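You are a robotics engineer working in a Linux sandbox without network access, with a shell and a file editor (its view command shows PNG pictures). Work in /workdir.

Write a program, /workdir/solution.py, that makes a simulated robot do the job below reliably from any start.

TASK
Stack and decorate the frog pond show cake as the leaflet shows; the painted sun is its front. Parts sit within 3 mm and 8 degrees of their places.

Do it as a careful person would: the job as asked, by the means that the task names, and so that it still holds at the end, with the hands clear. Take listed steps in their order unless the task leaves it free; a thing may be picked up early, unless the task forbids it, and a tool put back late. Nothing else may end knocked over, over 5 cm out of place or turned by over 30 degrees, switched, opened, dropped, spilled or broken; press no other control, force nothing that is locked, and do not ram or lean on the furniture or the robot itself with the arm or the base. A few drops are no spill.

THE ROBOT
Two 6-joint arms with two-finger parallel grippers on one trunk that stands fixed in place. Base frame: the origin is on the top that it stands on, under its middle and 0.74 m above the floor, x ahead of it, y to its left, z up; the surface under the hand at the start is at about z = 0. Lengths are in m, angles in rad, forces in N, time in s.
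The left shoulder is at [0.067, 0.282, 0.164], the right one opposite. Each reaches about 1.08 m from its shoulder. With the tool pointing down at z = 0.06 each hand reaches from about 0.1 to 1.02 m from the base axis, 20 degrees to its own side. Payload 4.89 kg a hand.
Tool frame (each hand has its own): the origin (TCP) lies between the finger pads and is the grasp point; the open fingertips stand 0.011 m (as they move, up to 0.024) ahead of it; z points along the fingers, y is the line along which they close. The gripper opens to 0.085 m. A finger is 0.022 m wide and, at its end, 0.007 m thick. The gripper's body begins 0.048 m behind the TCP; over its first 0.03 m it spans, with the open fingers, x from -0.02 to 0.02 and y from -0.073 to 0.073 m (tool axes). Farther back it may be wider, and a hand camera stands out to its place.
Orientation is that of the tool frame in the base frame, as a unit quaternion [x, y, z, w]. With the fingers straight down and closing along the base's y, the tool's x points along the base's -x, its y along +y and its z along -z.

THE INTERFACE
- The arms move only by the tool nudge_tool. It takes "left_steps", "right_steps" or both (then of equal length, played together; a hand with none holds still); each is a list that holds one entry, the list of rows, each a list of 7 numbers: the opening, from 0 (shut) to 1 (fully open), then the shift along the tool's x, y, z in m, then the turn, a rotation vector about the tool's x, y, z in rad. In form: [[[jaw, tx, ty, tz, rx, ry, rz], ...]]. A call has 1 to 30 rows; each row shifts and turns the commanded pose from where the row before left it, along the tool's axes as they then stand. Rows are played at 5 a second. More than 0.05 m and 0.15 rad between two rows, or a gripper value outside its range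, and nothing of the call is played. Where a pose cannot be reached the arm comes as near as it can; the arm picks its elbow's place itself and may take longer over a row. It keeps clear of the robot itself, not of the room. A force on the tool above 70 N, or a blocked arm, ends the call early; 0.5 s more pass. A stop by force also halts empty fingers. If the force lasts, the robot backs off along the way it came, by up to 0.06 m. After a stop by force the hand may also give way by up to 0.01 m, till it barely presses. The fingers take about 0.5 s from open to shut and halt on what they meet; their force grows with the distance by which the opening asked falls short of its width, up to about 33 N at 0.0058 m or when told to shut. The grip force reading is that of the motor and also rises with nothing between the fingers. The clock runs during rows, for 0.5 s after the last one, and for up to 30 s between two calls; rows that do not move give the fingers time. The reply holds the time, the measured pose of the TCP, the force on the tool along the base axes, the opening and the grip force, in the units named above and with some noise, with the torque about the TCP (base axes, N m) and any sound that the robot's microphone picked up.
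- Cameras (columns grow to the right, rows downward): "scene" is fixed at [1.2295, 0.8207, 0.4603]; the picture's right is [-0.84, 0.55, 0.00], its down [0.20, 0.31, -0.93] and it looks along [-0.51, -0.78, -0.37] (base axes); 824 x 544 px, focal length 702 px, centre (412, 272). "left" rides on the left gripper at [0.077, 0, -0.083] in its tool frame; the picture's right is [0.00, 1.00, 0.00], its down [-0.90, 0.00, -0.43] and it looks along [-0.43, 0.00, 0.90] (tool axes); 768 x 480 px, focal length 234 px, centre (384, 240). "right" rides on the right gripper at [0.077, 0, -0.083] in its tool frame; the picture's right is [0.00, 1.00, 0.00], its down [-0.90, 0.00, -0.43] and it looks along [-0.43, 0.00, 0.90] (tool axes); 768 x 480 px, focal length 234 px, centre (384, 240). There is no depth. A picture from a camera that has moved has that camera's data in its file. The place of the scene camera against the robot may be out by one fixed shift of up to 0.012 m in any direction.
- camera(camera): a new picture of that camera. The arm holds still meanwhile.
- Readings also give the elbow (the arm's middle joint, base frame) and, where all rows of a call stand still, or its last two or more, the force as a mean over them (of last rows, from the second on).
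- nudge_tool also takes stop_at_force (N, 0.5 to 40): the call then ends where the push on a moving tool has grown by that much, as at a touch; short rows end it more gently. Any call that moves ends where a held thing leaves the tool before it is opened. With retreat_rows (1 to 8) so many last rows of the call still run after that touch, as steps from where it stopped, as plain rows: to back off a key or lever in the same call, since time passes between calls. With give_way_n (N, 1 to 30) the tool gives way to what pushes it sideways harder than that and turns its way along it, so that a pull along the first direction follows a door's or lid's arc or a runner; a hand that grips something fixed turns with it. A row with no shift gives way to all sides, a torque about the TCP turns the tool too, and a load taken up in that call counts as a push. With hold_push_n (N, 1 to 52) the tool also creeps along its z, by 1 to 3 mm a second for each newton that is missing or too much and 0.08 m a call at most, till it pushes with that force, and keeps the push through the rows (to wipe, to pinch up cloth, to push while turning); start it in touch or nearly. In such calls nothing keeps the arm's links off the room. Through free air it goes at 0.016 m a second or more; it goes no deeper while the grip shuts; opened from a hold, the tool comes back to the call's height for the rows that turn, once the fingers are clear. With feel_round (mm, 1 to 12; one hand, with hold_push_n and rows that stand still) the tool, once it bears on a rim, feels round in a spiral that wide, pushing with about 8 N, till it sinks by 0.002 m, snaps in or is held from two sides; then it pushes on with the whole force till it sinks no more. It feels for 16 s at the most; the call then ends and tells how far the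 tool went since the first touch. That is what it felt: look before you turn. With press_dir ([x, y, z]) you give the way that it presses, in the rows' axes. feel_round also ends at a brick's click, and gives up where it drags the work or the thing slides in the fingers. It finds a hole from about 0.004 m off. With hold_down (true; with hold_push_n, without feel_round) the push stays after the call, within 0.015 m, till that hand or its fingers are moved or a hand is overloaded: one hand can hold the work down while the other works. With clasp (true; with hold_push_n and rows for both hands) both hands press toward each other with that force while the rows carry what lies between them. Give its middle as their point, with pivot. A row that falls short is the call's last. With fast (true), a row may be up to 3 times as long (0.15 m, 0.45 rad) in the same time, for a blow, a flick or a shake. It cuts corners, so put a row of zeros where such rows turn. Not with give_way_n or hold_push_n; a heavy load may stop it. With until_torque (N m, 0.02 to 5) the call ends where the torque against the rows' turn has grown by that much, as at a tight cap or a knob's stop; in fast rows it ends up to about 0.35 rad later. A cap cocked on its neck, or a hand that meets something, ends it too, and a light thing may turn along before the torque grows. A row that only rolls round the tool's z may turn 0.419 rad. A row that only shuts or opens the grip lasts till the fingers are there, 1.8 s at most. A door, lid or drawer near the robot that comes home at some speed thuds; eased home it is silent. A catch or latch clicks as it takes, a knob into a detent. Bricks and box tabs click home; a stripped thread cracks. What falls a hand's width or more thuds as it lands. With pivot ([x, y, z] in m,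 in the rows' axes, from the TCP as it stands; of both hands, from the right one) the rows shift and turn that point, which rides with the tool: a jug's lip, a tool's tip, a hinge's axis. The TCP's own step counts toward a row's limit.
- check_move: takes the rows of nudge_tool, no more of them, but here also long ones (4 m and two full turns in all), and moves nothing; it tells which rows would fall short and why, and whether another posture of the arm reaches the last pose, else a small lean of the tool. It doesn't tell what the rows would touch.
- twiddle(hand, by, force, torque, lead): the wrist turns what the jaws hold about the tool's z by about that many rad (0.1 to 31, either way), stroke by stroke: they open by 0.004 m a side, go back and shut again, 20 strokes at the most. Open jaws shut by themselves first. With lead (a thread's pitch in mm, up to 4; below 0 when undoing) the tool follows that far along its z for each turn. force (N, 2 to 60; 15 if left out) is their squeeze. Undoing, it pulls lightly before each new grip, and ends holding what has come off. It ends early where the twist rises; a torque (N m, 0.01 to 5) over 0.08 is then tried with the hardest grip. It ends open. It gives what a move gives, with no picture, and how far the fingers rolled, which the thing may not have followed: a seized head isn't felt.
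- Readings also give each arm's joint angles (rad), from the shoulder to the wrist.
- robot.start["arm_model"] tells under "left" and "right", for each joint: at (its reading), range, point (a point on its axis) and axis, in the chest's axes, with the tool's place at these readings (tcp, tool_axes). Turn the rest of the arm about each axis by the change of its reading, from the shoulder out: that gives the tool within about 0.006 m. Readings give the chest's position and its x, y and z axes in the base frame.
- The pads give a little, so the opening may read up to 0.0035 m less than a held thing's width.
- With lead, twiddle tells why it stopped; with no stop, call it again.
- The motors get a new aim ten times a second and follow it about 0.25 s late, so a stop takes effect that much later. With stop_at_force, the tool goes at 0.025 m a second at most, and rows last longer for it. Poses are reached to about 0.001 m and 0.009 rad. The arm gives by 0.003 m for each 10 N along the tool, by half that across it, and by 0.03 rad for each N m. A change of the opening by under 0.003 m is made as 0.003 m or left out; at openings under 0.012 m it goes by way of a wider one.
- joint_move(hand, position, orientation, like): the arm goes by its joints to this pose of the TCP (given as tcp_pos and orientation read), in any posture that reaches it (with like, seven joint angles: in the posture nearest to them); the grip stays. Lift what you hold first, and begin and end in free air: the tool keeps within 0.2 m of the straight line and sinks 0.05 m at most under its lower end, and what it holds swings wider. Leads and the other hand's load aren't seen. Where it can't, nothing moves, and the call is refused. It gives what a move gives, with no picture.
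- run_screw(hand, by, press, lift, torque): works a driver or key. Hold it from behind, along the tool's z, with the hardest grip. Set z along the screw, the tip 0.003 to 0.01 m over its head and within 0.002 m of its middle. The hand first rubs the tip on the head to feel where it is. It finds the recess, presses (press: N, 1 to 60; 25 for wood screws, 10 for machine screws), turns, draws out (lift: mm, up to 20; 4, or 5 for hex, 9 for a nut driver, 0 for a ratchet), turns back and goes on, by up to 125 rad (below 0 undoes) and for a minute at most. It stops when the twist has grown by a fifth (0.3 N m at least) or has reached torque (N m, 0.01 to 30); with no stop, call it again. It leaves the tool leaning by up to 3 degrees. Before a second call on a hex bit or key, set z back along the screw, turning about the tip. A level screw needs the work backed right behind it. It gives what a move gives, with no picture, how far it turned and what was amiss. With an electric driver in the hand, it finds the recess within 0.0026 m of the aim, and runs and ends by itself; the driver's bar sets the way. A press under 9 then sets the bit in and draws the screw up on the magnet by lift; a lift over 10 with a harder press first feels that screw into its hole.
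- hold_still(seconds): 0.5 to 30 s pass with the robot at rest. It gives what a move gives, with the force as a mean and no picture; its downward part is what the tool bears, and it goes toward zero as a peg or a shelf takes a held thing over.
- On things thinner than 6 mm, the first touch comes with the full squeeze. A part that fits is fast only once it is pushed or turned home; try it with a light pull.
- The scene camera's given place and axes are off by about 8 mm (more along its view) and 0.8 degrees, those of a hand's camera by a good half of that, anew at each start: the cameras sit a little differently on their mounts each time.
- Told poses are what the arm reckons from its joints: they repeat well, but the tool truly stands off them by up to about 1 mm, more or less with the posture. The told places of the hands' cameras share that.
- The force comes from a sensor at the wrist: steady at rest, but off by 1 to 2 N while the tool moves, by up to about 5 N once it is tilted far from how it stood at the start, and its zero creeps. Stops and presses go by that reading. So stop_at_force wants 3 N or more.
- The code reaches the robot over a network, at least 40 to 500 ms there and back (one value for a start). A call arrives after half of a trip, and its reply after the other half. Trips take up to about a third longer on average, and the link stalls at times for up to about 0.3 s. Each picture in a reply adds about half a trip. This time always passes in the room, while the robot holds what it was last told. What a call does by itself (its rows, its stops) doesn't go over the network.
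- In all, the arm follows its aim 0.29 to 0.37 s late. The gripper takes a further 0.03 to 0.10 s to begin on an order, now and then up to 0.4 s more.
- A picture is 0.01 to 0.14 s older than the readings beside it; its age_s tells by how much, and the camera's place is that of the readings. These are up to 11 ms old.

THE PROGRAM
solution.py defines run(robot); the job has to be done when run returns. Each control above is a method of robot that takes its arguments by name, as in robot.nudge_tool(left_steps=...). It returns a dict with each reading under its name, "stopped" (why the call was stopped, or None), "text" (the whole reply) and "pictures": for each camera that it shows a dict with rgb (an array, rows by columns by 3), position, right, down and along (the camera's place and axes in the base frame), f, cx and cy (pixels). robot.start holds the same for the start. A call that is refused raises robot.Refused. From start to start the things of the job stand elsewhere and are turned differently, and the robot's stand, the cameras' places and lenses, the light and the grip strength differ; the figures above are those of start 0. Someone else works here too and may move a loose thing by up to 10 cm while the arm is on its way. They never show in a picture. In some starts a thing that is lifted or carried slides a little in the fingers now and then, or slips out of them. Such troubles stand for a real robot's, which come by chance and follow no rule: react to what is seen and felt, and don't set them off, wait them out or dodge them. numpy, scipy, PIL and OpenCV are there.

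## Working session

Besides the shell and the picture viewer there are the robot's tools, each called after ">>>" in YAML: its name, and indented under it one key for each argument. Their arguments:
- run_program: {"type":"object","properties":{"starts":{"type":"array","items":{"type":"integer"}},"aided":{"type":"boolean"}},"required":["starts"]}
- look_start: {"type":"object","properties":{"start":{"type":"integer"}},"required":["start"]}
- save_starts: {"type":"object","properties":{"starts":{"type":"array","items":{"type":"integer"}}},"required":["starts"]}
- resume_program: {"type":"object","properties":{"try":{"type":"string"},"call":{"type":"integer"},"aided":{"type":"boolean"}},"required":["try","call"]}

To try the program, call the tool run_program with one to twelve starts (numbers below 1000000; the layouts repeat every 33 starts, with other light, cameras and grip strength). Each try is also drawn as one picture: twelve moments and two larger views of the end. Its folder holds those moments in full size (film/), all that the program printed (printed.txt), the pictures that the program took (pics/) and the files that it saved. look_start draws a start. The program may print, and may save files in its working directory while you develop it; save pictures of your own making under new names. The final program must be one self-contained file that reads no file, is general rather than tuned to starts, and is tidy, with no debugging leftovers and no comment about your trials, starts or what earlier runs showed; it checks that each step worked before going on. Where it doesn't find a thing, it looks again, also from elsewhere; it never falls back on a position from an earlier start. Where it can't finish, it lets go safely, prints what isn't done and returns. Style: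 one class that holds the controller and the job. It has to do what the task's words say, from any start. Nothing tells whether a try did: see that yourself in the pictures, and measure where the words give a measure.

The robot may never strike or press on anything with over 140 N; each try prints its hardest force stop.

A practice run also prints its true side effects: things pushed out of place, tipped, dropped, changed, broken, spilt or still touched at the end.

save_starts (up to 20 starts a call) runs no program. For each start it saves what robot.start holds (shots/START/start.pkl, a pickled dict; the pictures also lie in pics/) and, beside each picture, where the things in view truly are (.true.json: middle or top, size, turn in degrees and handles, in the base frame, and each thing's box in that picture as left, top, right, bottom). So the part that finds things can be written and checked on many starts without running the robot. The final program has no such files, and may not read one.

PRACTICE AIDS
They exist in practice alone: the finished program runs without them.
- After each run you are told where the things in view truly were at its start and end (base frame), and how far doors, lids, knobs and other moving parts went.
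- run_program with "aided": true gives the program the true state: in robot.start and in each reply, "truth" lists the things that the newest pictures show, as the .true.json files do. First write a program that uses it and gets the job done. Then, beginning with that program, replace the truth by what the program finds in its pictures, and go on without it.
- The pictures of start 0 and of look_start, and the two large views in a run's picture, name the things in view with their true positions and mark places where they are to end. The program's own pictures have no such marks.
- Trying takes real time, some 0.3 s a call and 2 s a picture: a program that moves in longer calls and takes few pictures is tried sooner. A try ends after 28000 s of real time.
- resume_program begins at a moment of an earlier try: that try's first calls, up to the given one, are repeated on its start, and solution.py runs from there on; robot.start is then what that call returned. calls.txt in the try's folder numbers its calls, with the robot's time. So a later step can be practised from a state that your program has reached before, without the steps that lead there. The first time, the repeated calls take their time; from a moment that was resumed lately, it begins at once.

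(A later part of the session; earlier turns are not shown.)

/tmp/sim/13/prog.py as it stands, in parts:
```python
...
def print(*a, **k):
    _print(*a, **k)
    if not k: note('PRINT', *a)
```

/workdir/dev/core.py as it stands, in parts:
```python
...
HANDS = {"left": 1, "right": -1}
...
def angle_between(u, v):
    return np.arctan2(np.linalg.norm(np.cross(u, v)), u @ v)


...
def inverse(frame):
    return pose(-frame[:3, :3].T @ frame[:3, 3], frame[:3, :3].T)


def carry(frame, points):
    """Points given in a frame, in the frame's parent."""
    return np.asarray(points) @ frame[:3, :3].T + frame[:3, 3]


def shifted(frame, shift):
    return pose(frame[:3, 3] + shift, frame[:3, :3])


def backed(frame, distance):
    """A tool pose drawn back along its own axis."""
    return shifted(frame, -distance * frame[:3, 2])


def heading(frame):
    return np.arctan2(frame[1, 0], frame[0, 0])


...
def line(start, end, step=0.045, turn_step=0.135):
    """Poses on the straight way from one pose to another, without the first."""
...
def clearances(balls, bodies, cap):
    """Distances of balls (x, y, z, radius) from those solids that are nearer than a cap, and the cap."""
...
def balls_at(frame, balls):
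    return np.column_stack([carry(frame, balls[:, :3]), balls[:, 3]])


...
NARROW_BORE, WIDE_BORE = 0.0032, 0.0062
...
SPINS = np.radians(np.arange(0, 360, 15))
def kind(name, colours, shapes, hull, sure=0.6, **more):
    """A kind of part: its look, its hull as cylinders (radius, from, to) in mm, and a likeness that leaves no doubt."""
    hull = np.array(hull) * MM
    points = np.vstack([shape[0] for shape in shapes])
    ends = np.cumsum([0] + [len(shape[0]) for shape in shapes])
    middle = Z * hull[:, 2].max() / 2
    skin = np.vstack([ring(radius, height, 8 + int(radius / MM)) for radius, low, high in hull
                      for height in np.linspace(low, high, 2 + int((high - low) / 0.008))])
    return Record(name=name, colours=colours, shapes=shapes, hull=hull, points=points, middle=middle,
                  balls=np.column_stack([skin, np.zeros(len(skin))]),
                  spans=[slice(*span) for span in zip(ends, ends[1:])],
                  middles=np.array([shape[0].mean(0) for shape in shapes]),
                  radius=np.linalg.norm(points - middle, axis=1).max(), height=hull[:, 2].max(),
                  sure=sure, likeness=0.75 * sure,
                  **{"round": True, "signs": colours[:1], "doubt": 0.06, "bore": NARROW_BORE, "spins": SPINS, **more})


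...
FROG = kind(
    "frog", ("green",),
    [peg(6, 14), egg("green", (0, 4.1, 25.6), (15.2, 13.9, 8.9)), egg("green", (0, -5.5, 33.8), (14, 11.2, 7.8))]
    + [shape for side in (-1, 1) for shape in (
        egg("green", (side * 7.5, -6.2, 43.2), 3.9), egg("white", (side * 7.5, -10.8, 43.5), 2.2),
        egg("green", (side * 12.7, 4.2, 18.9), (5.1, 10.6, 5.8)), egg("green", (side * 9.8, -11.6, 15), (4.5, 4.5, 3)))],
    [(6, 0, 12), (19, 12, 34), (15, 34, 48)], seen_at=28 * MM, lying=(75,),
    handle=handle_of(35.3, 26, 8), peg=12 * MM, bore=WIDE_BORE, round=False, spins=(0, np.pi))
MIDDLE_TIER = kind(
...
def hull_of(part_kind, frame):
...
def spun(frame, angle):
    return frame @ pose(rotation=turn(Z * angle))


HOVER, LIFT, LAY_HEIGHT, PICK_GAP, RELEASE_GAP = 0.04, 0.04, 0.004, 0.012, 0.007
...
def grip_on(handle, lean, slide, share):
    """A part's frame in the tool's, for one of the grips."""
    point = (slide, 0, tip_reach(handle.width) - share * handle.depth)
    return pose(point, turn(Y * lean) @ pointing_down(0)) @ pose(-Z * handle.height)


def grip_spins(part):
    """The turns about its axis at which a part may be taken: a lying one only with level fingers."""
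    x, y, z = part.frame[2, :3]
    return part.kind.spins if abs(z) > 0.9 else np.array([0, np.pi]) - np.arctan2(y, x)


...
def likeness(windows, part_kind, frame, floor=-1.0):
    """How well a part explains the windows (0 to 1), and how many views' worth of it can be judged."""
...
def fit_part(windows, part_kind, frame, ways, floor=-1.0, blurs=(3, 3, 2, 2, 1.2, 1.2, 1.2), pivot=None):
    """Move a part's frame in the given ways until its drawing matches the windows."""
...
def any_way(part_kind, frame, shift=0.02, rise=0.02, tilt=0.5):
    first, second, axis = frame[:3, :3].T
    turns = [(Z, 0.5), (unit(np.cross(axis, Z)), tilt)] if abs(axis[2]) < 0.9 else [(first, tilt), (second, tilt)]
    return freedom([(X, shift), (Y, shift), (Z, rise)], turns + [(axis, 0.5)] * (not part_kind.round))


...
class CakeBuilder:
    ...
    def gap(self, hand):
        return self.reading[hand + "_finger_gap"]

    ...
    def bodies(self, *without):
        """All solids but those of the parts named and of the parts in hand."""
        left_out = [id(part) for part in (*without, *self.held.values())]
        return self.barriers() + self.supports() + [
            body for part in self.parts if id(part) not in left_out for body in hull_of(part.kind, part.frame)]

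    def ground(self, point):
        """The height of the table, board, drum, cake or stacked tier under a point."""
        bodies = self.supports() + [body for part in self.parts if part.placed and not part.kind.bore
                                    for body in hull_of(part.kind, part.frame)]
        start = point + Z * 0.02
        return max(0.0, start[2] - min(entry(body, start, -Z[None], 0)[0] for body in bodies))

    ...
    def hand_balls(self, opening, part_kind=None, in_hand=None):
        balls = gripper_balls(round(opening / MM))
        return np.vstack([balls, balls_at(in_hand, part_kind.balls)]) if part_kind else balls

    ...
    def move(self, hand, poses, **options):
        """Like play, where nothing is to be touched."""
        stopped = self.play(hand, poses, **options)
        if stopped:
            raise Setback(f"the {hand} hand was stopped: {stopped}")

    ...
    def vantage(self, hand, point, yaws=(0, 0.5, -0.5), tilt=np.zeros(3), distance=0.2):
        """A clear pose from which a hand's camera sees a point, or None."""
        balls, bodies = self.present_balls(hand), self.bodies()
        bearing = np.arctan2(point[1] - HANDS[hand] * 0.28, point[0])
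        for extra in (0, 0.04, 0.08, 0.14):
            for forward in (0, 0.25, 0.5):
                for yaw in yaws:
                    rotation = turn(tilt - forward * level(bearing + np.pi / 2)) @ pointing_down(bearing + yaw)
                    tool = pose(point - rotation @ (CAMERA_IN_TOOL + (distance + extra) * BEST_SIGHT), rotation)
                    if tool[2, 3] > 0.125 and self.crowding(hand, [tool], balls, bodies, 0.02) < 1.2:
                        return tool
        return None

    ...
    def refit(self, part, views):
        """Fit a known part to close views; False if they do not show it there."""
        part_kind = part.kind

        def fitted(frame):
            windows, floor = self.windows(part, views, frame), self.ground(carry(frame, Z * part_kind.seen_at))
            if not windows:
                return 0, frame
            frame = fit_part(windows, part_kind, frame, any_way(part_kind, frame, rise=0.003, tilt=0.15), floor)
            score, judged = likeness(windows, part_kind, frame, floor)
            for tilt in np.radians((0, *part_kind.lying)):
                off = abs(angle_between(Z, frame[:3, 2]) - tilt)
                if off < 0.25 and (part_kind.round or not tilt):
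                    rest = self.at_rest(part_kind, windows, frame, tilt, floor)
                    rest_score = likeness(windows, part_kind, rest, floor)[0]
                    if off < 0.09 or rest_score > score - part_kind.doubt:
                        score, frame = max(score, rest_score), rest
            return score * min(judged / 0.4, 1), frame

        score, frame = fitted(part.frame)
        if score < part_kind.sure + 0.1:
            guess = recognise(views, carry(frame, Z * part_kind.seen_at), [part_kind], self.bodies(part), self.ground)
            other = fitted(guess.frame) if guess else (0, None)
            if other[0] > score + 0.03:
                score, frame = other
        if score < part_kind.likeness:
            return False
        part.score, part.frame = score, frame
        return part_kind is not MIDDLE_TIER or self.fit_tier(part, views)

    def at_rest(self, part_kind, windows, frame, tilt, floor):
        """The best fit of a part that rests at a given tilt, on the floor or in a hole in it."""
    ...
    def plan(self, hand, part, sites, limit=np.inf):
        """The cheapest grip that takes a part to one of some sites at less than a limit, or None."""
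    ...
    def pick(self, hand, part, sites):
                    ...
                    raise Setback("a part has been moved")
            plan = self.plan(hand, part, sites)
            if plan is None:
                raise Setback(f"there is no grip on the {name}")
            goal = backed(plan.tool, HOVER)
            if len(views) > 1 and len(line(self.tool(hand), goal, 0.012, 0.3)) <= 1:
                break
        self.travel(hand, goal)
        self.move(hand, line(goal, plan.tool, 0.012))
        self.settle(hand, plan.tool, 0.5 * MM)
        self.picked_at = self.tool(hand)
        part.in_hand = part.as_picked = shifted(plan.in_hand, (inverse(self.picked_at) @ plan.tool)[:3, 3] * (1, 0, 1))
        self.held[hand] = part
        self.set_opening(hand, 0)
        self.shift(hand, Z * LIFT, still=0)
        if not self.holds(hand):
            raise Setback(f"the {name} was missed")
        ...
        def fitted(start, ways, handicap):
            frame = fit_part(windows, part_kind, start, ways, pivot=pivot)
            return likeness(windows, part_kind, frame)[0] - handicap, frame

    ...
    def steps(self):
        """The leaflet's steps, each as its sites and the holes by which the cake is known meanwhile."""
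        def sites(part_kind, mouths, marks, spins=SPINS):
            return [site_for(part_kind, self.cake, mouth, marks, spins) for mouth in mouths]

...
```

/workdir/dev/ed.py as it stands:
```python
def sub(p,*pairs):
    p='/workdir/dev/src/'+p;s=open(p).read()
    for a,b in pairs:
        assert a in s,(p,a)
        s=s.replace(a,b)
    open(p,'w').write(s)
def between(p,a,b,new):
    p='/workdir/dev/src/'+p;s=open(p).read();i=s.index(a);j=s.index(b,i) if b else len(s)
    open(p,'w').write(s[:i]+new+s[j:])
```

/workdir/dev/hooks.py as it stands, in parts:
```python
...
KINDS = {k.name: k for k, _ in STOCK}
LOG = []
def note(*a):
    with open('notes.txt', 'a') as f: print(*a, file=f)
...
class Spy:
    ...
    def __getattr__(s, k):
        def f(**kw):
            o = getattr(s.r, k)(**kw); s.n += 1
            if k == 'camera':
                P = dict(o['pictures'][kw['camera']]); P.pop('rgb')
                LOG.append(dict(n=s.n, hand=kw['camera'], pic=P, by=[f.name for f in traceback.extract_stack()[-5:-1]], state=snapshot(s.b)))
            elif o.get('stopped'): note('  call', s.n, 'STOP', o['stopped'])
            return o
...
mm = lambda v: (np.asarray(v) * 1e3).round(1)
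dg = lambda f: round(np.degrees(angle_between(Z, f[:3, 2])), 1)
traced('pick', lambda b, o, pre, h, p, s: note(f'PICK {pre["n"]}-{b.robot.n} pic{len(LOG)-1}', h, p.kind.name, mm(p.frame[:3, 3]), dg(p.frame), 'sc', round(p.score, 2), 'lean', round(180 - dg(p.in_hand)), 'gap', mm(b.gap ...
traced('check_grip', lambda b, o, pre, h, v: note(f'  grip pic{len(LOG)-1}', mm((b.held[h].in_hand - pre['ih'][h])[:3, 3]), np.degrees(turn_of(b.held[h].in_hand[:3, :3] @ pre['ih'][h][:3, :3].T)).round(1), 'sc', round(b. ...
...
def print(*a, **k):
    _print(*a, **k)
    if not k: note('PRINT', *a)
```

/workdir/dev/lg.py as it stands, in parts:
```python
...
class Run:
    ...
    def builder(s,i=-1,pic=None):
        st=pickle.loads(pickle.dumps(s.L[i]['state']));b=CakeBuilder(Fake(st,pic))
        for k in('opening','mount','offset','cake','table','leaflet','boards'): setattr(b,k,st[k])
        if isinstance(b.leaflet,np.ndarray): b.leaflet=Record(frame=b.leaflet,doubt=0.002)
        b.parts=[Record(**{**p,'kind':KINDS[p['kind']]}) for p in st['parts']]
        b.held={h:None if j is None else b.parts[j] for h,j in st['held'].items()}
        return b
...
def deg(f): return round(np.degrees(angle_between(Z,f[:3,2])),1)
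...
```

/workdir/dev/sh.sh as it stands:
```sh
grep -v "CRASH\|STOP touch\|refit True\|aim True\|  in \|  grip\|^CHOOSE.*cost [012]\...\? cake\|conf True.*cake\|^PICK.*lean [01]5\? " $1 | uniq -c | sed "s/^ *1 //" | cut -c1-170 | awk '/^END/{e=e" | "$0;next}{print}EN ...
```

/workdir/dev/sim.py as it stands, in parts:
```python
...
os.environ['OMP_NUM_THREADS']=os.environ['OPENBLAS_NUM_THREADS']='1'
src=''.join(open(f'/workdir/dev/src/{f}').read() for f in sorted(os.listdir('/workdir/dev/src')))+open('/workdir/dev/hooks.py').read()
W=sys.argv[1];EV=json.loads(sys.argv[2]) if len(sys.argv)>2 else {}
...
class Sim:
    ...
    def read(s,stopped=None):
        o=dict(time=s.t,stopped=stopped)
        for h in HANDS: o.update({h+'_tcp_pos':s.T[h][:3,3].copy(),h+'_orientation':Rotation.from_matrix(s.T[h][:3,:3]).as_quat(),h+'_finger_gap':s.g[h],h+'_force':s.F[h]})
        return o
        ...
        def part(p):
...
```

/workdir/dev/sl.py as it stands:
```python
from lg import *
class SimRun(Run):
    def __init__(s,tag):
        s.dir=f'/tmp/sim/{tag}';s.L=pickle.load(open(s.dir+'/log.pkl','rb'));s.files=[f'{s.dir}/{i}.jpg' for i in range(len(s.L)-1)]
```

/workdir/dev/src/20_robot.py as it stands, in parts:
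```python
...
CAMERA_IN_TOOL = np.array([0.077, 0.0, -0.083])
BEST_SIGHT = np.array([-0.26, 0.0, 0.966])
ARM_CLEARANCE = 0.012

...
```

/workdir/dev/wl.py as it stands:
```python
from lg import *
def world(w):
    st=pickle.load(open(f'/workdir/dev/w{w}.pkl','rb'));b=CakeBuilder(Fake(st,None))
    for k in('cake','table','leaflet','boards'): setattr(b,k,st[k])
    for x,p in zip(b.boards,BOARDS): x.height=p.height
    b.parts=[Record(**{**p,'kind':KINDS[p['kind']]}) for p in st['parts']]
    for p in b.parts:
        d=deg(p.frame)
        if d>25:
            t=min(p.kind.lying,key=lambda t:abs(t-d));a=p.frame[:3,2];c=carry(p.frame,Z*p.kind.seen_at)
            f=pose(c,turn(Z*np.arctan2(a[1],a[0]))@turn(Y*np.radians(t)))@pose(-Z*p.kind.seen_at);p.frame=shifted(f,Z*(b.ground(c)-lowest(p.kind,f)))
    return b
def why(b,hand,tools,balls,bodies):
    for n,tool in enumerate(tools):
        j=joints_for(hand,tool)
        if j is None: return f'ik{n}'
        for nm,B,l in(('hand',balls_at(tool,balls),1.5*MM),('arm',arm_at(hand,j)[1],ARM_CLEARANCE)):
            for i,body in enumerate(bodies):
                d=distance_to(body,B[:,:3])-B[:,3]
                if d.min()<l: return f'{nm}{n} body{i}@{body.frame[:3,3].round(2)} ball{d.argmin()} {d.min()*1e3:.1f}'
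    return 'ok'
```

View /workdir/v/s.png

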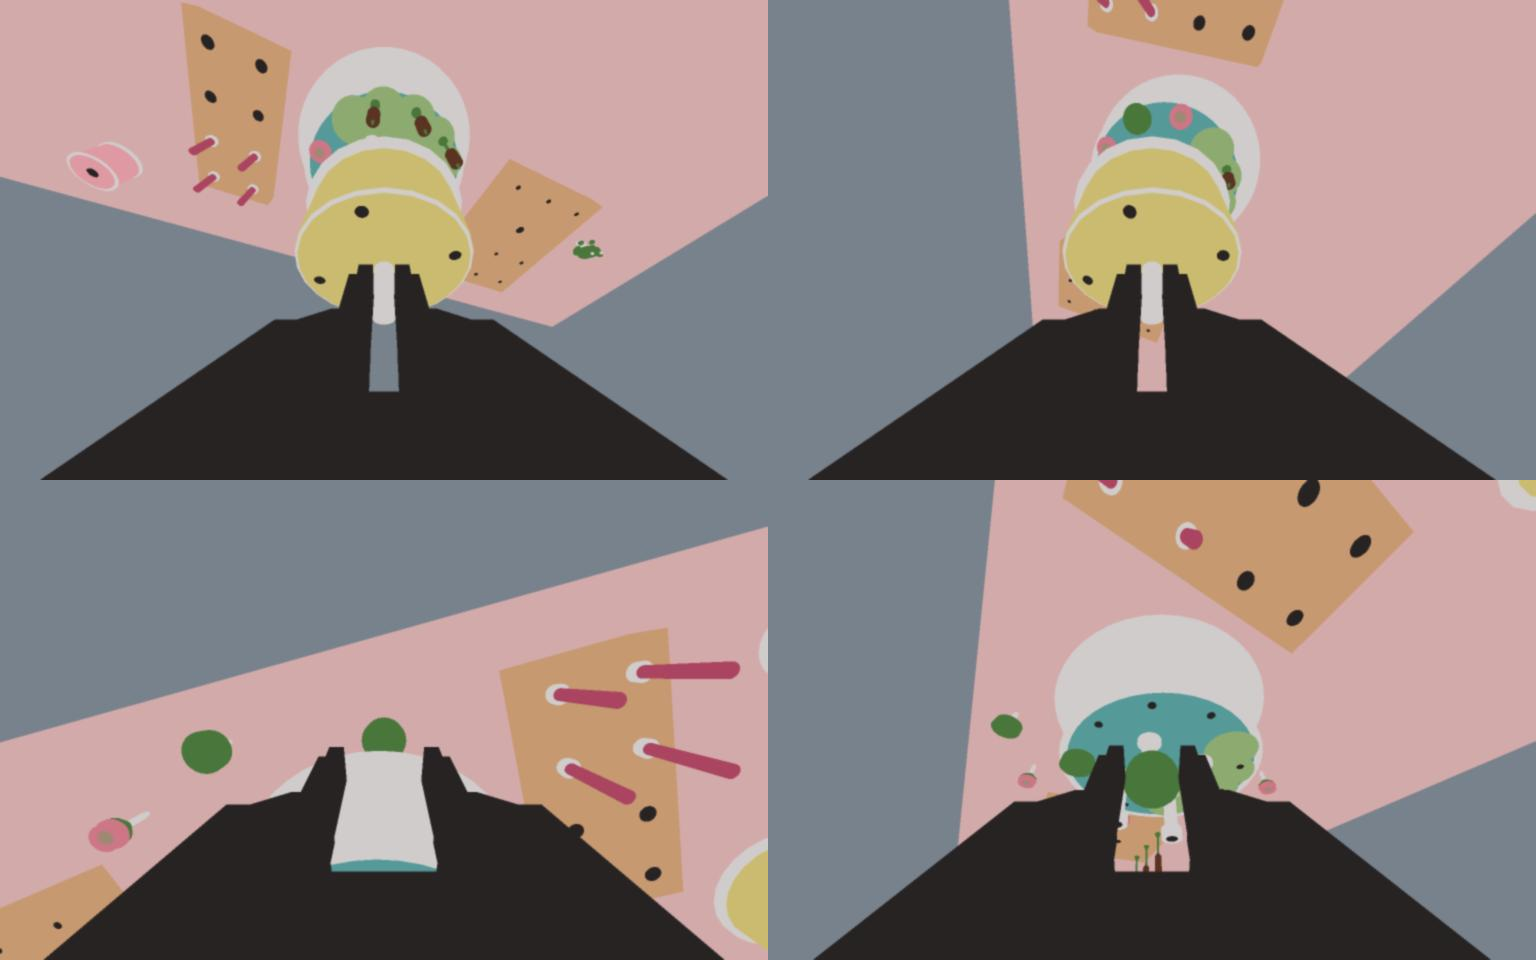

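```bash
cd /workdir/dev; sed -n 44,58p /tmp/sim/16/notes.txt | cut -c1-150; sed -n 123,140p /tmp/sim/16/notes.txt | cut -c1-150;
```

```text
PICK 127-136 pic22 left lily pad [604.5 417.4   1.5] 57.0 sc 0.94 lean 0 gap 30.6 Fz 0.0
  grip pic23 [ 0.  0. -0.] [ 0. -0.  0.] sc 0.99
  aim True [0. 0. 0.]
  in [-0.  -0.  -1.5] F [0.  0.  2.8] calls 4
  conf True pic24 0.96 [-0.  0.  0.] cake t 253
CHOOSE right lily pad [903.5  -2.3   0.3] 0.0 cost 2.84 cake cpu 43
  refit True lily pad pic25 [903.5  -2.3   0. ] 0.0 0.94
  refit True lily pad pic26 [916.7  -4.5   1.6] 31.1 0.88
PICK 145-154 pic26 right lily pad [916.7  -4.5   1.6] 31.1 sc 0.88 lean 15 gap 30.6 Fz 0.0
  grip pic27 [-7.2  0.3 -4.3] [ -0.2 -20.8   0. ] sc 0.9
  aim True [-0.1  0.  -0. ]
  grip pic28 [-0.  -0.2  0.2] [-0. -0. -0.] sc 0.94
  aim True [0. 0. 0.]
  call 161 STOP touch
  call 164 STOP touch
SEARCH 349 pic32 missing [] t 536
CHOOSE right lily pad [903.4  -2.1  -0.2] 0.8 cost 2.72 cake cpu 52
  refit True lily pad pic33 [903.4  -1.9   0. ] 0.0 0.94
  refit True lily pad pic34 [916.8  -6.1   1.5] 31.8 0.88
PICK 349-357 pic34 right lily pad [916.8  -6.1   1.5] 31.8 sc 0.88 lean 15 gap 30.6 Fz 0.0
## slip [823.4 -16.8  83.5]
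  call 358 STOP the held thing left the tool
PRINT setback: the right hand was stopped: the held thing left the tool
FORGET 359 pic34 lily pad [832.7 -25.4 115.7] 0.88
SEARCH 363 pic36 missing [] t 565
CHOOSE right lily pad [823.4 -17.1  83.3] 56.2 cost 1.75 cake cpu 60
  refit True lily pad pic37 [823.4 -16.9  83.3] 57.0 0.95
  refit True lily pad pic38 [823.4 -16.9  83.3] 57.0 0.95
PICK 363-371 pic38 right lily pad [823.4 -16.9  83.3] 57.0 sc 0.95 lean 0 gap 30.6 Fz 0.0
  grip pic39 [-0.   0.  -0.4] [-0. -0. -0.] sc 0.99
  aim True [-0.  0.  0.]
## move ['part', 5, [0.03, 0.05], 'water lily']
  in [-0.   0.  -1.5] F [0.  0.  3.5] calls 4
```

```bash
cd /workdir/dev; pkill -f sim.py; python - <<'E'
from ed import *
between('75_watch.py','        def fitted(frame):','        score, frame = fitted(part.frame)','''        def fitted(start):
            windows, floor = self.windows(part, views, start), self.ground(carry(start, Z * part_kind.seen_at))
            if not windows:
                return 0, start
            free = fit_part(windows, part_kind, start, any_way(part_kind, start, rise=0.003, tilt=0.15), floor)
            score, judged = likeness(windows, part_kind, free, floor)
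            fits = [(score - part_kind.doubt, free)]
            for frame in (free, start):
                off, tilt = min((abs(angle_between(Z, frame[:3, 2]) - tilt), tilt) for tilt in np.radians((0, *part_kind.lying)))
                if (part_kind.round or not tilt) and (len(fits) == 1 or fits[1][0] < fits[0][0]):
                    rest = self.at_rest(part_kind, windows, frame, tilt, floor)
                    fits.append((likeness(windows, part_kind, rest, floor)[0] + (frame is free and off < 0.09), rest))
            frame = max(fits, key=lambda fit: fit[0])[1]
            return max(score, likeness(windows, part_kind, frame, floor)[0]) * min(judged / 0.4, 1), frame

''')
sub('20_robot.py',("BEST_SIGHT = np.array([-0.26, 0.0, 0.966])\n","BEST_SIGHT, SIGHT_PAST_LOAD = np.array([(-0.26, 0.0, 0.966), (0.2, 0.0, 0.98)])\n"))
sub('60_motion.py',('''        bearing = np.arctan2(point[1] - HANDS[hand] * 0.28, point[0])
''','''        bearing = np.arctan2(point[1] - HANDS[hand] * 0.28, point[0])
        ray = SIGHT_PAST_LOAD if self.held[hand] else BEST_SIGHT
'''),('(distance + extra) * BEST_SIGHT','(distance + extra) * ray'))
s=open('hooks.py').read()
s=s.replace("            o = getattr(s.r, k)(**kw); s.n += 1\n","            if s.b.reading['time'] > 2100 or len(SETBACKS) > 11: raise RuntimeError('practice cap')\n            o = getattr(s.r, k)(**kw); s.n += 1\n")
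s=s.replace("LOG = []\n","LOG = []; SETBACKS = []\n").replace("    if not k: note('PRINT', *a)","    if not k: note('PRINT', *a); SETBACKS.append(a)")
open('hooks.py','w').write(s)
E
cat src/*.py > core.py
(python sim.py 10 '{"2":["slide",0],"15":["cake",2,[0.04,-0.02]],"19":["slip",4]}' > o_a.txt 2>&1 &) ; timeout 570 python sim.py 8 '{"14":["cake",4,[0.04,0.01]],"17":["slip",1],"19":["cake",3,[-0.02,0.03]]}' > o_b.txt 2>&1;  sh sh.sh /tmp/sim/10/notes.txt | head -40;echo; sh sh.sh /tmp/sim/8/notes.txt | head -40
```

```text
CHOOSE left lily pad [931.8 287.8   1.7] 57.0 cost 3.98 cake cpu 12
PICK 68-77 pic17 left lily pad [931.8 287.8   1.5] 57.0 sc 0.9 lean 60 gap 30.6 Fz 0.0
PICK 140-148 pic34 left water lily [977.  105.8   0. ] 0.0 sc 0.87 lean 30 gap 28.0 Fz 0.0
## move ['cake', 2, [0.04, -0.02]]
  aim False [0. 0. 0.]
CAKE 261 [ 40.2 -19.9  -0. ]
     11 PRINT setback: no frog can be found and gripped
PRINT giving up: the frog can not be placed
Traceback (most recent call last):
  File "/tmp/sim/10/prog.py", line 1998, in run
    main(b)
    ~~~~^^^
  File "/workdir/dev/sim.py", line 131, in main
    b.build()
    ~~~~~~~^^
  File "/tmp/sim/10/prog.py", line 1957, in build
    self.finish()
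    ~~~~~~~~~~~^^
  File "/tmp/sim/10/prog.py", line 1945, in finish
    action(hand)
    ~~~~~~^^^^^^
  File "/tmp/sim/10/prog.py", line 1943, in <lambda>
    for action in (self.put_back, lambda hand: self.follow(hand, self.parking(hand))):
                                               ~~~~~~~~~~~^^^^^^^^^^^^^^^^^^^^^^^^^^
  File "/tmp/sim/10/prog.py", line 1193, in follow
    self.move(hand, way)
    ~~~~~~~~~^^^^^^^^^^^
  File "/tmp/sim/10/prog.py", line 1111, in move
    stopped = self.play(hand, poses, **options)
  File "/tmp/sim/10/prog.py", line 1102, in play
    self.reading = self.robot.nudge_tool(
                   ~~~~~~~~~~~~~~~~~~~~~^
  File "/tmp/sim/10/prog.py", line 1986, in f
    if s.b.reading['time'] > 2100 or len(SETBACKS) > 11: raise RuntimeError('practice cap')
                                                         ^^^^^^^^^^^^^^^^^^^^^^^^^^^^^^^^^^
RuntimeError: practice cap

PRINT ^^^^^^^^^^^^^^^^^^^^^^^^^^^^^^^^^^^^^^^^^^

PICK 122-130 pic30 left water lily [980.3 251.3   0. ] 0.0 sc 0.9 lean 30 gap 28.0 Fz 0.0
## move ['cake', 4, [0.04, 0.01]]
PRINT setback: nothing bears the part
  aim False [0. 0. 0.]
CAKE 250 [40.1 10.  -0. ]
      2 PRINT setback: the middle tier can not be placed with this grip
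FORGET 259 pic60 middle tier [ 684.7 -410.4   -0.3] 0.77
SEARCH 263 pic62 missing [] t 472
PICK 263-271 pic64 right middle tier [ 684.6 -410.5    0. ] 0.0 sc 0.87 lean 30 gap 12.0 Fz 0.0
PICK 283-291 pic69 right small tier [ 950.9 -385.2    0. ] 0.0 sc 0.92 lean 30 gap 53.5 Fz 0.0
      9 PRINT setback: no frog can be found and gripped
Traceback (most recent call last):
  File "/tmp/sim/8/prog.py", line 1914, in fill
    plan = self.choose(self.vacant(sites))
  File "/tmp/sim/8/prog.py", line 2009, in g
    o = f(self, *a, **k); after(self, o, pre, *a); return o
  File "/tmp/sim/8/prog.py", line 1659, in choose
    raise Setback(f"no {sites[0].kind.name} can be found and gripped")
Setback: no frog can be found and gripped

During handling of the above exception, another exception occurred:

Traceback (most recent call last):
  File "/tmp/sim/8/prog.py", line 1998, in run
    main(b)
    ~~~~^^^
  File "/workdir/dev/sim.py", line 131, in main
    b.build()
    ~~~~~~~^^
  File "/tmp/sim/8/prog.py", line 1954, in build
    self.fill(sites)
    ~~~~~~~~~^^^^^^^
  File "/tmp/sim/8/prog.py", line 1921, in fill
    self.recover()
    ~~~~~~~~~~~~^^
  File "/tmp/sim/8/prog.py", line 1871, in recover
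    self.play(hand, line(tool, away, 0.012) if cramped else [], still=4)
    ~~~~~~~~~^^^^^^^^^^^^^^^^^^^^^^^^^^^^^^^^^^^^^^^^^^^^^^^^^^^^^^^^^^^
  File "/tmp/sim/8/prog.py", line 1102, in play
    self.reading = self.robot.nudge_tool(
```

```bash
cd /workdir/dev; cat > t12.py <<'E'
from wl import *
from sl import SimRun
for tag in sys.argv[1:]:
    r=SimRun(tag);b=r.builder(-1);p=[p for p in b.parts if p.kind is FROG][0];bodies=b.bodies(p);sites=b.steps()[6][0];print(p.frame[:3,3],np.degrees(heading(p.frame)),deg(p.frame),b.cake.frame[:3,3],np.degrees(heading(b.cake.frame)))
    seat=b.cake.frame@sites[0].seat
    for lean in(-45,-30,-15,0,15,30,45):
      for spin in(0,np.pi):
        ih=spun(grip_on(FROG.handle,np.radians(lean),0,1),spin);tool=p.frame@inverse(ih);pl=seat@inverse(ih)
        fingers=b.hand_balls(FROG.handle.width+PICK_GAP)
        print(lean,round(spin),round(clearances(balls_at(inverse(ih),fingers),hull_of(FROG,np.eye(4)),0.01).min()*1e3,1),why(b,'left',[tool,backed(tool,.02),backed(tool,HOVER)],fingers,bodies),'|',why(b,'left',[pl,backed(pl,.02),backed(pl,HOVER),shifted(pl,Z*.052)],b.hand_balls(FROG.handle.width+RELEASE_GAP),bodies))
E
python t12.py 8 10
```

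```text
[ 0.9626  0.3736 -0.0002] -113.46866014908261 0.0 [0.8658 0.0217 0.082 ] 179.04993313059504
-45 0 4.5 arm0 body1@[0.5  0.06 0.13] ball19 -0.5 | ik0
-45 3 4.5 ik0 | ik0
-30 0 4.5 arm0 body1@[0.5  0.06 0.13] ball18 6.1 | ok
-30 3 4.5 ik0 | ik0
-15 0 4.5 arm0 body1@[0.5  0.06 0.13] ball18 0.8 | ik3
-15 3 4.5 ik0 | ik0
0 0 4.6 arm0 body1@[0.5  0.06 0.13] ball17 -6.7 | ik0
0 3 4.6 arm0 body1@[0.5  0.06 0.13] ball17 -6.7 | ik0
15 0 4.5 ik0 | ik0
15 3 4.5 arm0 body1@[0.5  0.06 0.13] ball18 0.8 | ik3
30 0 4.5 ik0 | ik0
30 3 4.5 arm0 body1@[0.5  0.06 0.13] ball18 6.1 | ok
45 0 4.5 ik0 | ik0
45 3 4.5 hand0 body14@[0.8  0.25 0.02] ball1128 1.4 | hand0 body17@[0.87 0.02 0.21] ball107 1.1
[0.7544 0.3984 0.0004] -19.645902460963413 0.0 [0.8144 0.0111 0.082 ] 91.71476281898272
-45 0 4.5 hand0 body13@[0.81 0.28 0.01] ball477 -7.0 | hand0 body21@[0.81 0.01 0.21] ball0 1.1
-45 3 4.5 hand0 body13@[0.81 0.28 0.01] ball141 -5.1 | ik0
-30 0 4.5 hand0 body13@[0.81 0.28 0.01] ball476 -6.9 | ok
-30 3 4.5 hand0 body13@[0.81 0.28 0.01] ball58 -5.1 | ik0
-15 0 4.5 hand0 body13@[0.81 0.28 0.01] ball476 -7.5 | ik3
-15 3 4.5 hand0 body13@[0.81 0.28 0.01] ball58 -4.8 | ik0
0 0 4.6 hand0 body13@[0.81 0.28 0.01] ball476 -4.9 | ik0
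0 3 4.6 hand0 body13@[0.81 0.28 0.01] ball78 -4.9 | ik0
15 0 4.5 hand0 body13@[0.81 0.28 0.01] ball536 -4.8 | ik0
15 3 4.5 hand0 body13@[0.81 0.28 0.01] ball125 -7.5 | ik3
30 0 4.5 hand0 body13@[0.81 0.28 0.01] ball536 -5.1 | ik0
30 3 4.5 hand0 body13@[0.81 0.28 0.01] ball125 -6.9 | ok
45 0 4.5 hand0 body13@[0.81 0.28 0.01] ball641 -5.1 | ik0
45 3 4.5 hand0 body13@[0.81 0.28 0.01] ball126 -7.0 | hand0 body21@[0.81 0.01 0.21] ball107 1.1
```

```bash
cd /workdir/dev; pkill -f sim.py; python - <<'E'
from ed import *
sub('30_models.py',(", round=False, spins=(0, np.pi))",", round=False)"),
(', "bore": NARROW_BORE, "spins": SPINS, **more',', "bore": NARROW_BORE, **more'),
('return part.kind.spins if','return SPINS if'))
sub('80_job.py',("self.move(hand, line(goal, plan.tool, 0.012))","self.move(hand, line(goal, plan.tool, 0.012), stop_at_force=10)"))
s=open('hooks.py').read()
s=s.replace("'gap', mm(b.gap(h)),","'spin', round(np.degrees(np.arctan2(p.in_hand[1, 1], p.in_hand[1, 0]))), 'gap', mm(b.gap(h)),")
open('hooks.py','w').write(s)
E
cat src/*.py > core.py
(python sim.py 10 '{"2":["slide",0],"15":["cake",2,[0.04,-0.02]],"19":["slip",4]}' > o_a.txt 2>&1 &) ; timeout 570 python sim.py 8 '{"14":["cake",4,[0.04,0.01]],"17":["slip",1],"19":["cake",3,[-0.02,0.03]]}' > o_b.txt 2>&1;  sh sh.sh /tmp/sim/10/notes.txt | head -30;echo; sh sh.sh /tmp/sim/8/notes.txt | head -30
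```

```text
CHOOSE left lily pad [931.8 287.8   1.7] 57.0 cost 3.98 cake cpu 11
PICK 68-77 pic17 left lily pad [931.8 287.8   1.5] 57.0 sc 0.9 lean 60 spin 90 gap 30.6 Fz 0.0
PICK 140-148 pic34 left water lily [977.  105.8   0. ] 0.0 sc 0.87 lean 30 spin 90 gap 28.0 Fz 0.0
## move ['cake', 2, [0.04, -0.02]]
  aim False [0. 0. 0.]
CAKE 261 [ 40.2 -19.9  -0. ]
PICK 326-335 pic79 left candle [ 821.  -183.8    8.5] 0.0 sc 0.78 lean 30 spin 90 gap 10.1 Fz 0.0
## slip [ 780.5 -162.    32.2]
  call 336 STOP the held thing left the tool
PRINT setback: the left hand was stopped: the held thing left the tool
FORGET 337 pic79 candle [ 780.4 -162.   219.9] 0.78
SEARCH 342 pic81 missing [] t 651
CHOOSE right candle [ 780.1 -162.1   33.2] 94.2 cost 15.37 TABLE cpu 136
PICK 342-350 pic83 right candle [ 780.4 -161.8   32.1] 92.0 sc 0.77 lean 90 spin 90 gap 10.1 Fz 0.0
CHOOSE right candle [ 815.4 -360.     7.7] 92.0 cost 14.04 TABLE cpu 139
PICK 356-364 pic86 right candle [ 815.1 -360.     7.7] 92.0 sc 0.82 lean 90 spin 90 gap 10.1 Fz 0.0
CHOOSE right candle [ 845.4 -360.     7.7] 92.0 cost 14.04 TABLE cpu 142
PICK 370-378 pic89 right candle [ 845.3 -360.1    7.7] 92.0 sc 0.83 lean 90 spin 90 gap 10.1 Fz 0.0
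CHOOSE right candle [ 875.4 -360.     7.7] 92.0 cost 14.04 TABLE cpu 144
PICK 384-392 pic92 right candle [ 875.5 -359.7    7.7] 92.0 sc 0.83 lean 90 spin 90 gap 10.1 Fz 0.0
CHOOSE right candle [ 905.4 -360.     7.7] 92.0 cost 14.04 TABLE cpu 146
PICK 398-406 pic95 right candle [ 905.3 -360.     7.7] 92.0 sc 0.83 lean 90 spin 90 gap 10.1 Fz 0.0
CHOOSE right candle [ 905.4 -360.     7.7] 92.0 cost 14.04 TABLE cpu 149
PICK 412-420 pic98 right candle [ 905.4 -360.     7.7] 92.0 sc 0.82 lean 90 spin 90 gap 10.1 Fz 0.0
CHOOSE right candle [ 905.4 -360.     7.7] 92.0 cost 14.04 TABLE cpu 151
PICK 426-434 pic101 right candle [ 905.4 -360.1    7.7] 92.0 sc 0.83 lean 90 spin 90 gap 10.1 Fz 0.0
CHOOSE right candle [ 905.4 -360.     7.7] 92.0 cost 14.04 TABLE cpu 153
PICK 440-448 pic104 right candle [ 905.4 -360.     7.7] 92.0 sc 0.83 lean 90 spin 90 gap 10.1 Fz 0.0
CHOOSE right candle [ 905.4 -360.     7.7] 92.0 cost 14.04 TABLE cpu 155
PICK 454-462 pic107 right candle [ 905.4 -360.1    7.7] 92.0 sc 0.82 lean 90 spin 90 gap 10.1 Fz 0.0

PICK 122-130 pic30 left water lily [980.3 251.3   0. ] 0.0 sc 0.9 lean 30 spin 90 gap 28.0 Fz 0.0
## move ['cake', 4, [0.04, 0.01]]
PRINT setback: nothing bears the part
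  aim False [0. 0. 0.]
CAKE 250 [40.1 10.  -0. ]
      2 PRINT setback: the middle tier can not be placed with this grip
FORGET 259 pic60 middle tier [ 684.7 -410.4   -0.3] 0.77
SEARCH 263 pic62 missing [] t 472
PICK 263-271 pic64 right middle tier [ 684.6 -410.5    0. ] 0.0 sc 0.87 lean 30 spin 60 gap 12.0 Fz 0.0
PICK 283-291 pic69 right small tier [ 950.9 -385.2    0. ] 0.0 sc 0.92 lean 30 spin 75 gap 53.5 Fz 0.0
PICK 300-309 pic73 left frog [962.6 373.6   0. ] 0.0 sc 0.98 lean 30 spin -120 gap 35.3 Fz 0.0
## slip [946.6 373.6  12.5]
  call 310 STOP the held thing left the tool
PRINT setback: the left hand was stopped: the held thing left the tool
FORGET 311 pic73 frog [947.3 373.3 124.4] 0.98
SEARCH 315 pic75 missing [] t 570
CHOOSE left frog [946.7 373.5  12.4] 75.5 cost 4.46 BOARD cpu 143
PICK 315-323 pic77 left frog [946.6 373.5  12.6] 75.2 sc 0.98 lean 30 spin -90 gap 35.3 Fz 0.0
  conf True pic79 0.98 [-0. -0. -1.] BOARD t 605
## move ['cake', 3, [-0.02, 0.03]]
PRINT setback: nothing bears the part
CAKE 351 [-19.9  30.   -0. ]
PICK 380-388 pic92 right candle [ 782.5 -246.9    8.8] 0.0 sc 0.79 lean 30 spin 90 gap 10.1 Fz 0.0
FORGET 397 pic94 candle [845.2  11.8 170. ] 0.84
FORGET 401 pic96 candle [845.2  11.8 170. ] 0.44
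  conf False pic96 0.44 [-0. -0. -0.] cake t 731
SEARCH 406 pic98 missing [] t 745
CHOOSE left candle [ 785.4 -194.7   10. ] 0.0 cost 3.39 cake cpu 211
CHOOSE right candle [ 839.1 -195.3   11.8] 0.0 cost 22.0 BOARD cpu 227
  conf True pic107 0.79 [0. 0. 0.] BOARD t 813
```

```bash
cd /workdir/dev; ls; wc -l src/*.py; cat mk.sh; cat m4.py; cat sh.sh; pgrep -af sim.py
```

```text
ba.py
calL0.npy
core.py
e1.py
e2.py
ed.py
fixed.pkl
hooks.py
kin.py
lg.py
m1.py
m2.py
m3.py
m4.py
meas.py
mk.sh
mkcore.sh
mkview.py
mkworlds.py
o1.txt
o_a.txt
o_b.txt
opt.py
opt2.py
sh.sh
sim.py
sl.py
src
t0.py
t1.py
t10.py
t11.py
t12.py
t2.py
t3.py
t4.py
t5.py
t6.py
t7.py
t8.py
t9.py
vu.py
w10.pkl
w13.pkl
w16.pkl
w18.pkl
w2.pkl
w27.pkl
w3.pkl
w8.pkl
w9.pkl
wl.py
xlib.py
   22 src/00_head.py
  127 src/10_geom.py
  148 src/20_robot.py
  219 src/30_models.py
  247 src/40_vision.py
  201 src/50_parts.py
  265 src/60_motion.py
  187 src/70_survey.py
  122 src/75_watch.py
  427 src/80_job.py
 1965 total
cd /workdir/dev; cat src/*.py > core.py; cat core.py hooks.py $1 > ../solution.py; python -c "import py_compile;py_compile.compile('../solution.py',doraise=True)"
def main(b):
    b.build()
grep -v "CRASH\|STOP touch\|refit True\|aim True\|  in \|  grip\|^CHOOSE.*cost [012]\...\? cake\|conf True.*cake\|^PICK.*lean [01]5\? " $1 | uniq -c | sed "s/^ *1 //" | cut -c1-170 | awk '/^END/{e=e" | "$0;next}{print}END{gsub(/END /,"",e);print e}'
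```

```bash
cd /workdir/dev; cat hooks.py
```

```text
# ---- practice hooks
import pickle, time, traceback
np.set_printoptions(precision=4, suppress=True, linewidth=200)
KINDS = {k.name: k for k, _ in STOCK}
LOG = []; SETBACKS = []
def note(*a):
    with open('notes.txt', 'a') as f: print(*a, file=f)
def snapshot(b):
    ps = [{**vars(p), 'kind': p.kind.name} for p in b.parts]
    for p in ps:
        p.pop('site', None)
    return pickle.loads(pickle.dumps(dict(parts=ps, held={h: next((i for i, p in enumerate(b.parts) if p is b.held[h]), None) for h in HANDS},
        reading={k: v for k, v in b.reading.items() if k not in ('pictures', 'text', 'arm_model')},
        **{k: getattr(b, k) for k in ('opening', 'mount', 'offset', 'cake', 'table', 'leaflet', 'boards', 'marks', 'unseen')})))
class Spy:
    def __init__(s, r): s.r = r; s.n = 0; s.start = r.start; s.Refused = r.Refused
    def __getattr__(s, k):
        def f(**kw):
            if s.b.reading['time'] > 2100 or len(SETBACKS) > 11: raise RuntimeError('practice cap')
            o = getattr(s.r, k)(**kw); s.n += 1
            if k == 'camera':
                P = dict(o['pictures'][kw['camera']]); P.pop('rgb')
                LOG.append(dict(n=s.n, hand=kw['camera'], pic=P, by=[f.name for f in traceback.extract_stack()[-5:-1]], state=snapshot(s.b)))
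            elif o.get('stopped'): note('  call', s.n, 'STOP', o['stopped'])
            return o
        return f
def run(robot):
    spy = Spy(robot); b = spy.b = CakeBuilder(spy)
    t = time.process_time()
    try:
        main(b)
    except Exception:
        note(traceback.format_exc()); print(traceback.format_exc()[-300:])
    finally:
        LOG.append(dict(n=spy.n, hand=None, state=snapshot(b))); pickle.dump(LOG, open('log.pkl', 'wb'))
        note('cpu', round(time.process_time() - t), 'sim', b.reading['time'], 'calls', spy.n, 'pics', len(LOG))
def traced(name, after):
    f = getattr(CakeBuilder, name)
    def g(self, *a, **k):
        pre = dict(cake=self.cake and self.cake.frame.copy(), ih={h: p and p.in_hand.copy() for h, p in self.held.items()}, n=self.robot.n)
        if name == 'aim': pre['base'] = a[0].base.frame.copy()
        o = f(self, *a, **k); after(self, o, pre, *a); return o
    setattr(CakeBuilder, name, g)
mm = lambda v: (np.asarray(v) * 1e3).round(1)
dg = lambda f: round(np.degrees(angle_between(Z, f[:3, 2])), 1)
traced('pick', lambda b, o, pre, h, p, s: note(f'PICK {pre["n"]}-{b.robot.n} pic{len(LOG)-1}', h, p.kind.name, mm(p.frame[:3, 3]), dg(p.frame), 'sc', round(p.score, 2), 'lean', round(180 - dg(p.in_hand)), 'spin', round(np.degrees(np.arctan2(p.in_hand[1, 1], p.in_hand[1, 0]))), 'gap', mm(b.gap(h)), 'Fz', round(b.force(h)[2], 1)))
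traced('check_grip', lambda b, o, pre, h, v: note(f'  grip pic{len(LOG)-1}', mm((b.held[h].in_hand - pre['ih'][h])[:3, 3]), np.degrees(turn_of(b.held[h].in_hand[:3, :3] @ pre['ih'][h][:3, :3].T)).round(1), 'sc', round(b.held[h].score, 2)))
traced('aim', lambda b, o, pre, s, v: note('  aim', o, mm((s.base.frame - pre['base'])[:3, 3])))
traced('insert', lambda b, o, pre, h, home, d, sh: note('  in', mm((b.tool(h) - home)[:3, 3]), 'F', b.force(h).round(1), 'calls', b.robot.n - pre['n']))
traced('find_cake_again', lambda b, o, pre, h, v: note('CAKE', b.robot.n, mm((b.cake.frame - pre['cake'])[:3, 3])))
traced('forget', lambda b, o, pre, p: note('FORGET', b.robot.n, f'pic{len(LOG)-1}', p.kind.name, mm(p.frame[:3, 3]), round(p.score, 2)))
traced('confirm', lambda b, o, pre, h, p, s: note('  conf', b.known(p), f'pic{len(LOG)-1}', round(p.score, 2), mm((inverse(s.base.frame @ s.seat) @ p.frame)[:3, 3]), 'cake' if s.base is b.cake else 'BOARD', 't', round(b.reading['time'])))
traced('refit', lambda b, o, pre, p, v: note('  refit', o, p.kind.name, f'pic{len(LOG)-1}', mm(p.frame[:3, 3]), dg(p.frame), round(p.score, 2)))
traced('search', lambda b, o, pre, s, v: note('SEARCH', b.robot.n, f'pic{len(LOG)-1}', 'missing', [k.name for k in b.missing()], 't', round(b.reading['time'])))
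traced('choose', lambda b, o, pre, s: note('CHOOSE', o.hand, o.part.kind.name, mm(o.part.frame[:3, 3]), dg(o.part.frame), 'cost', round(o.cost, 2), 'cake' if o.sites[0].base is b.cake else 'BOARD' if o.sites[0].depth else 'TABLE', 'cpu', round(time.process_time())))
_print = print
def print(*a, **k):
    _print(*a, **k)
    if not k: note('PRINT', *a); SETBACKS.append(a)
```

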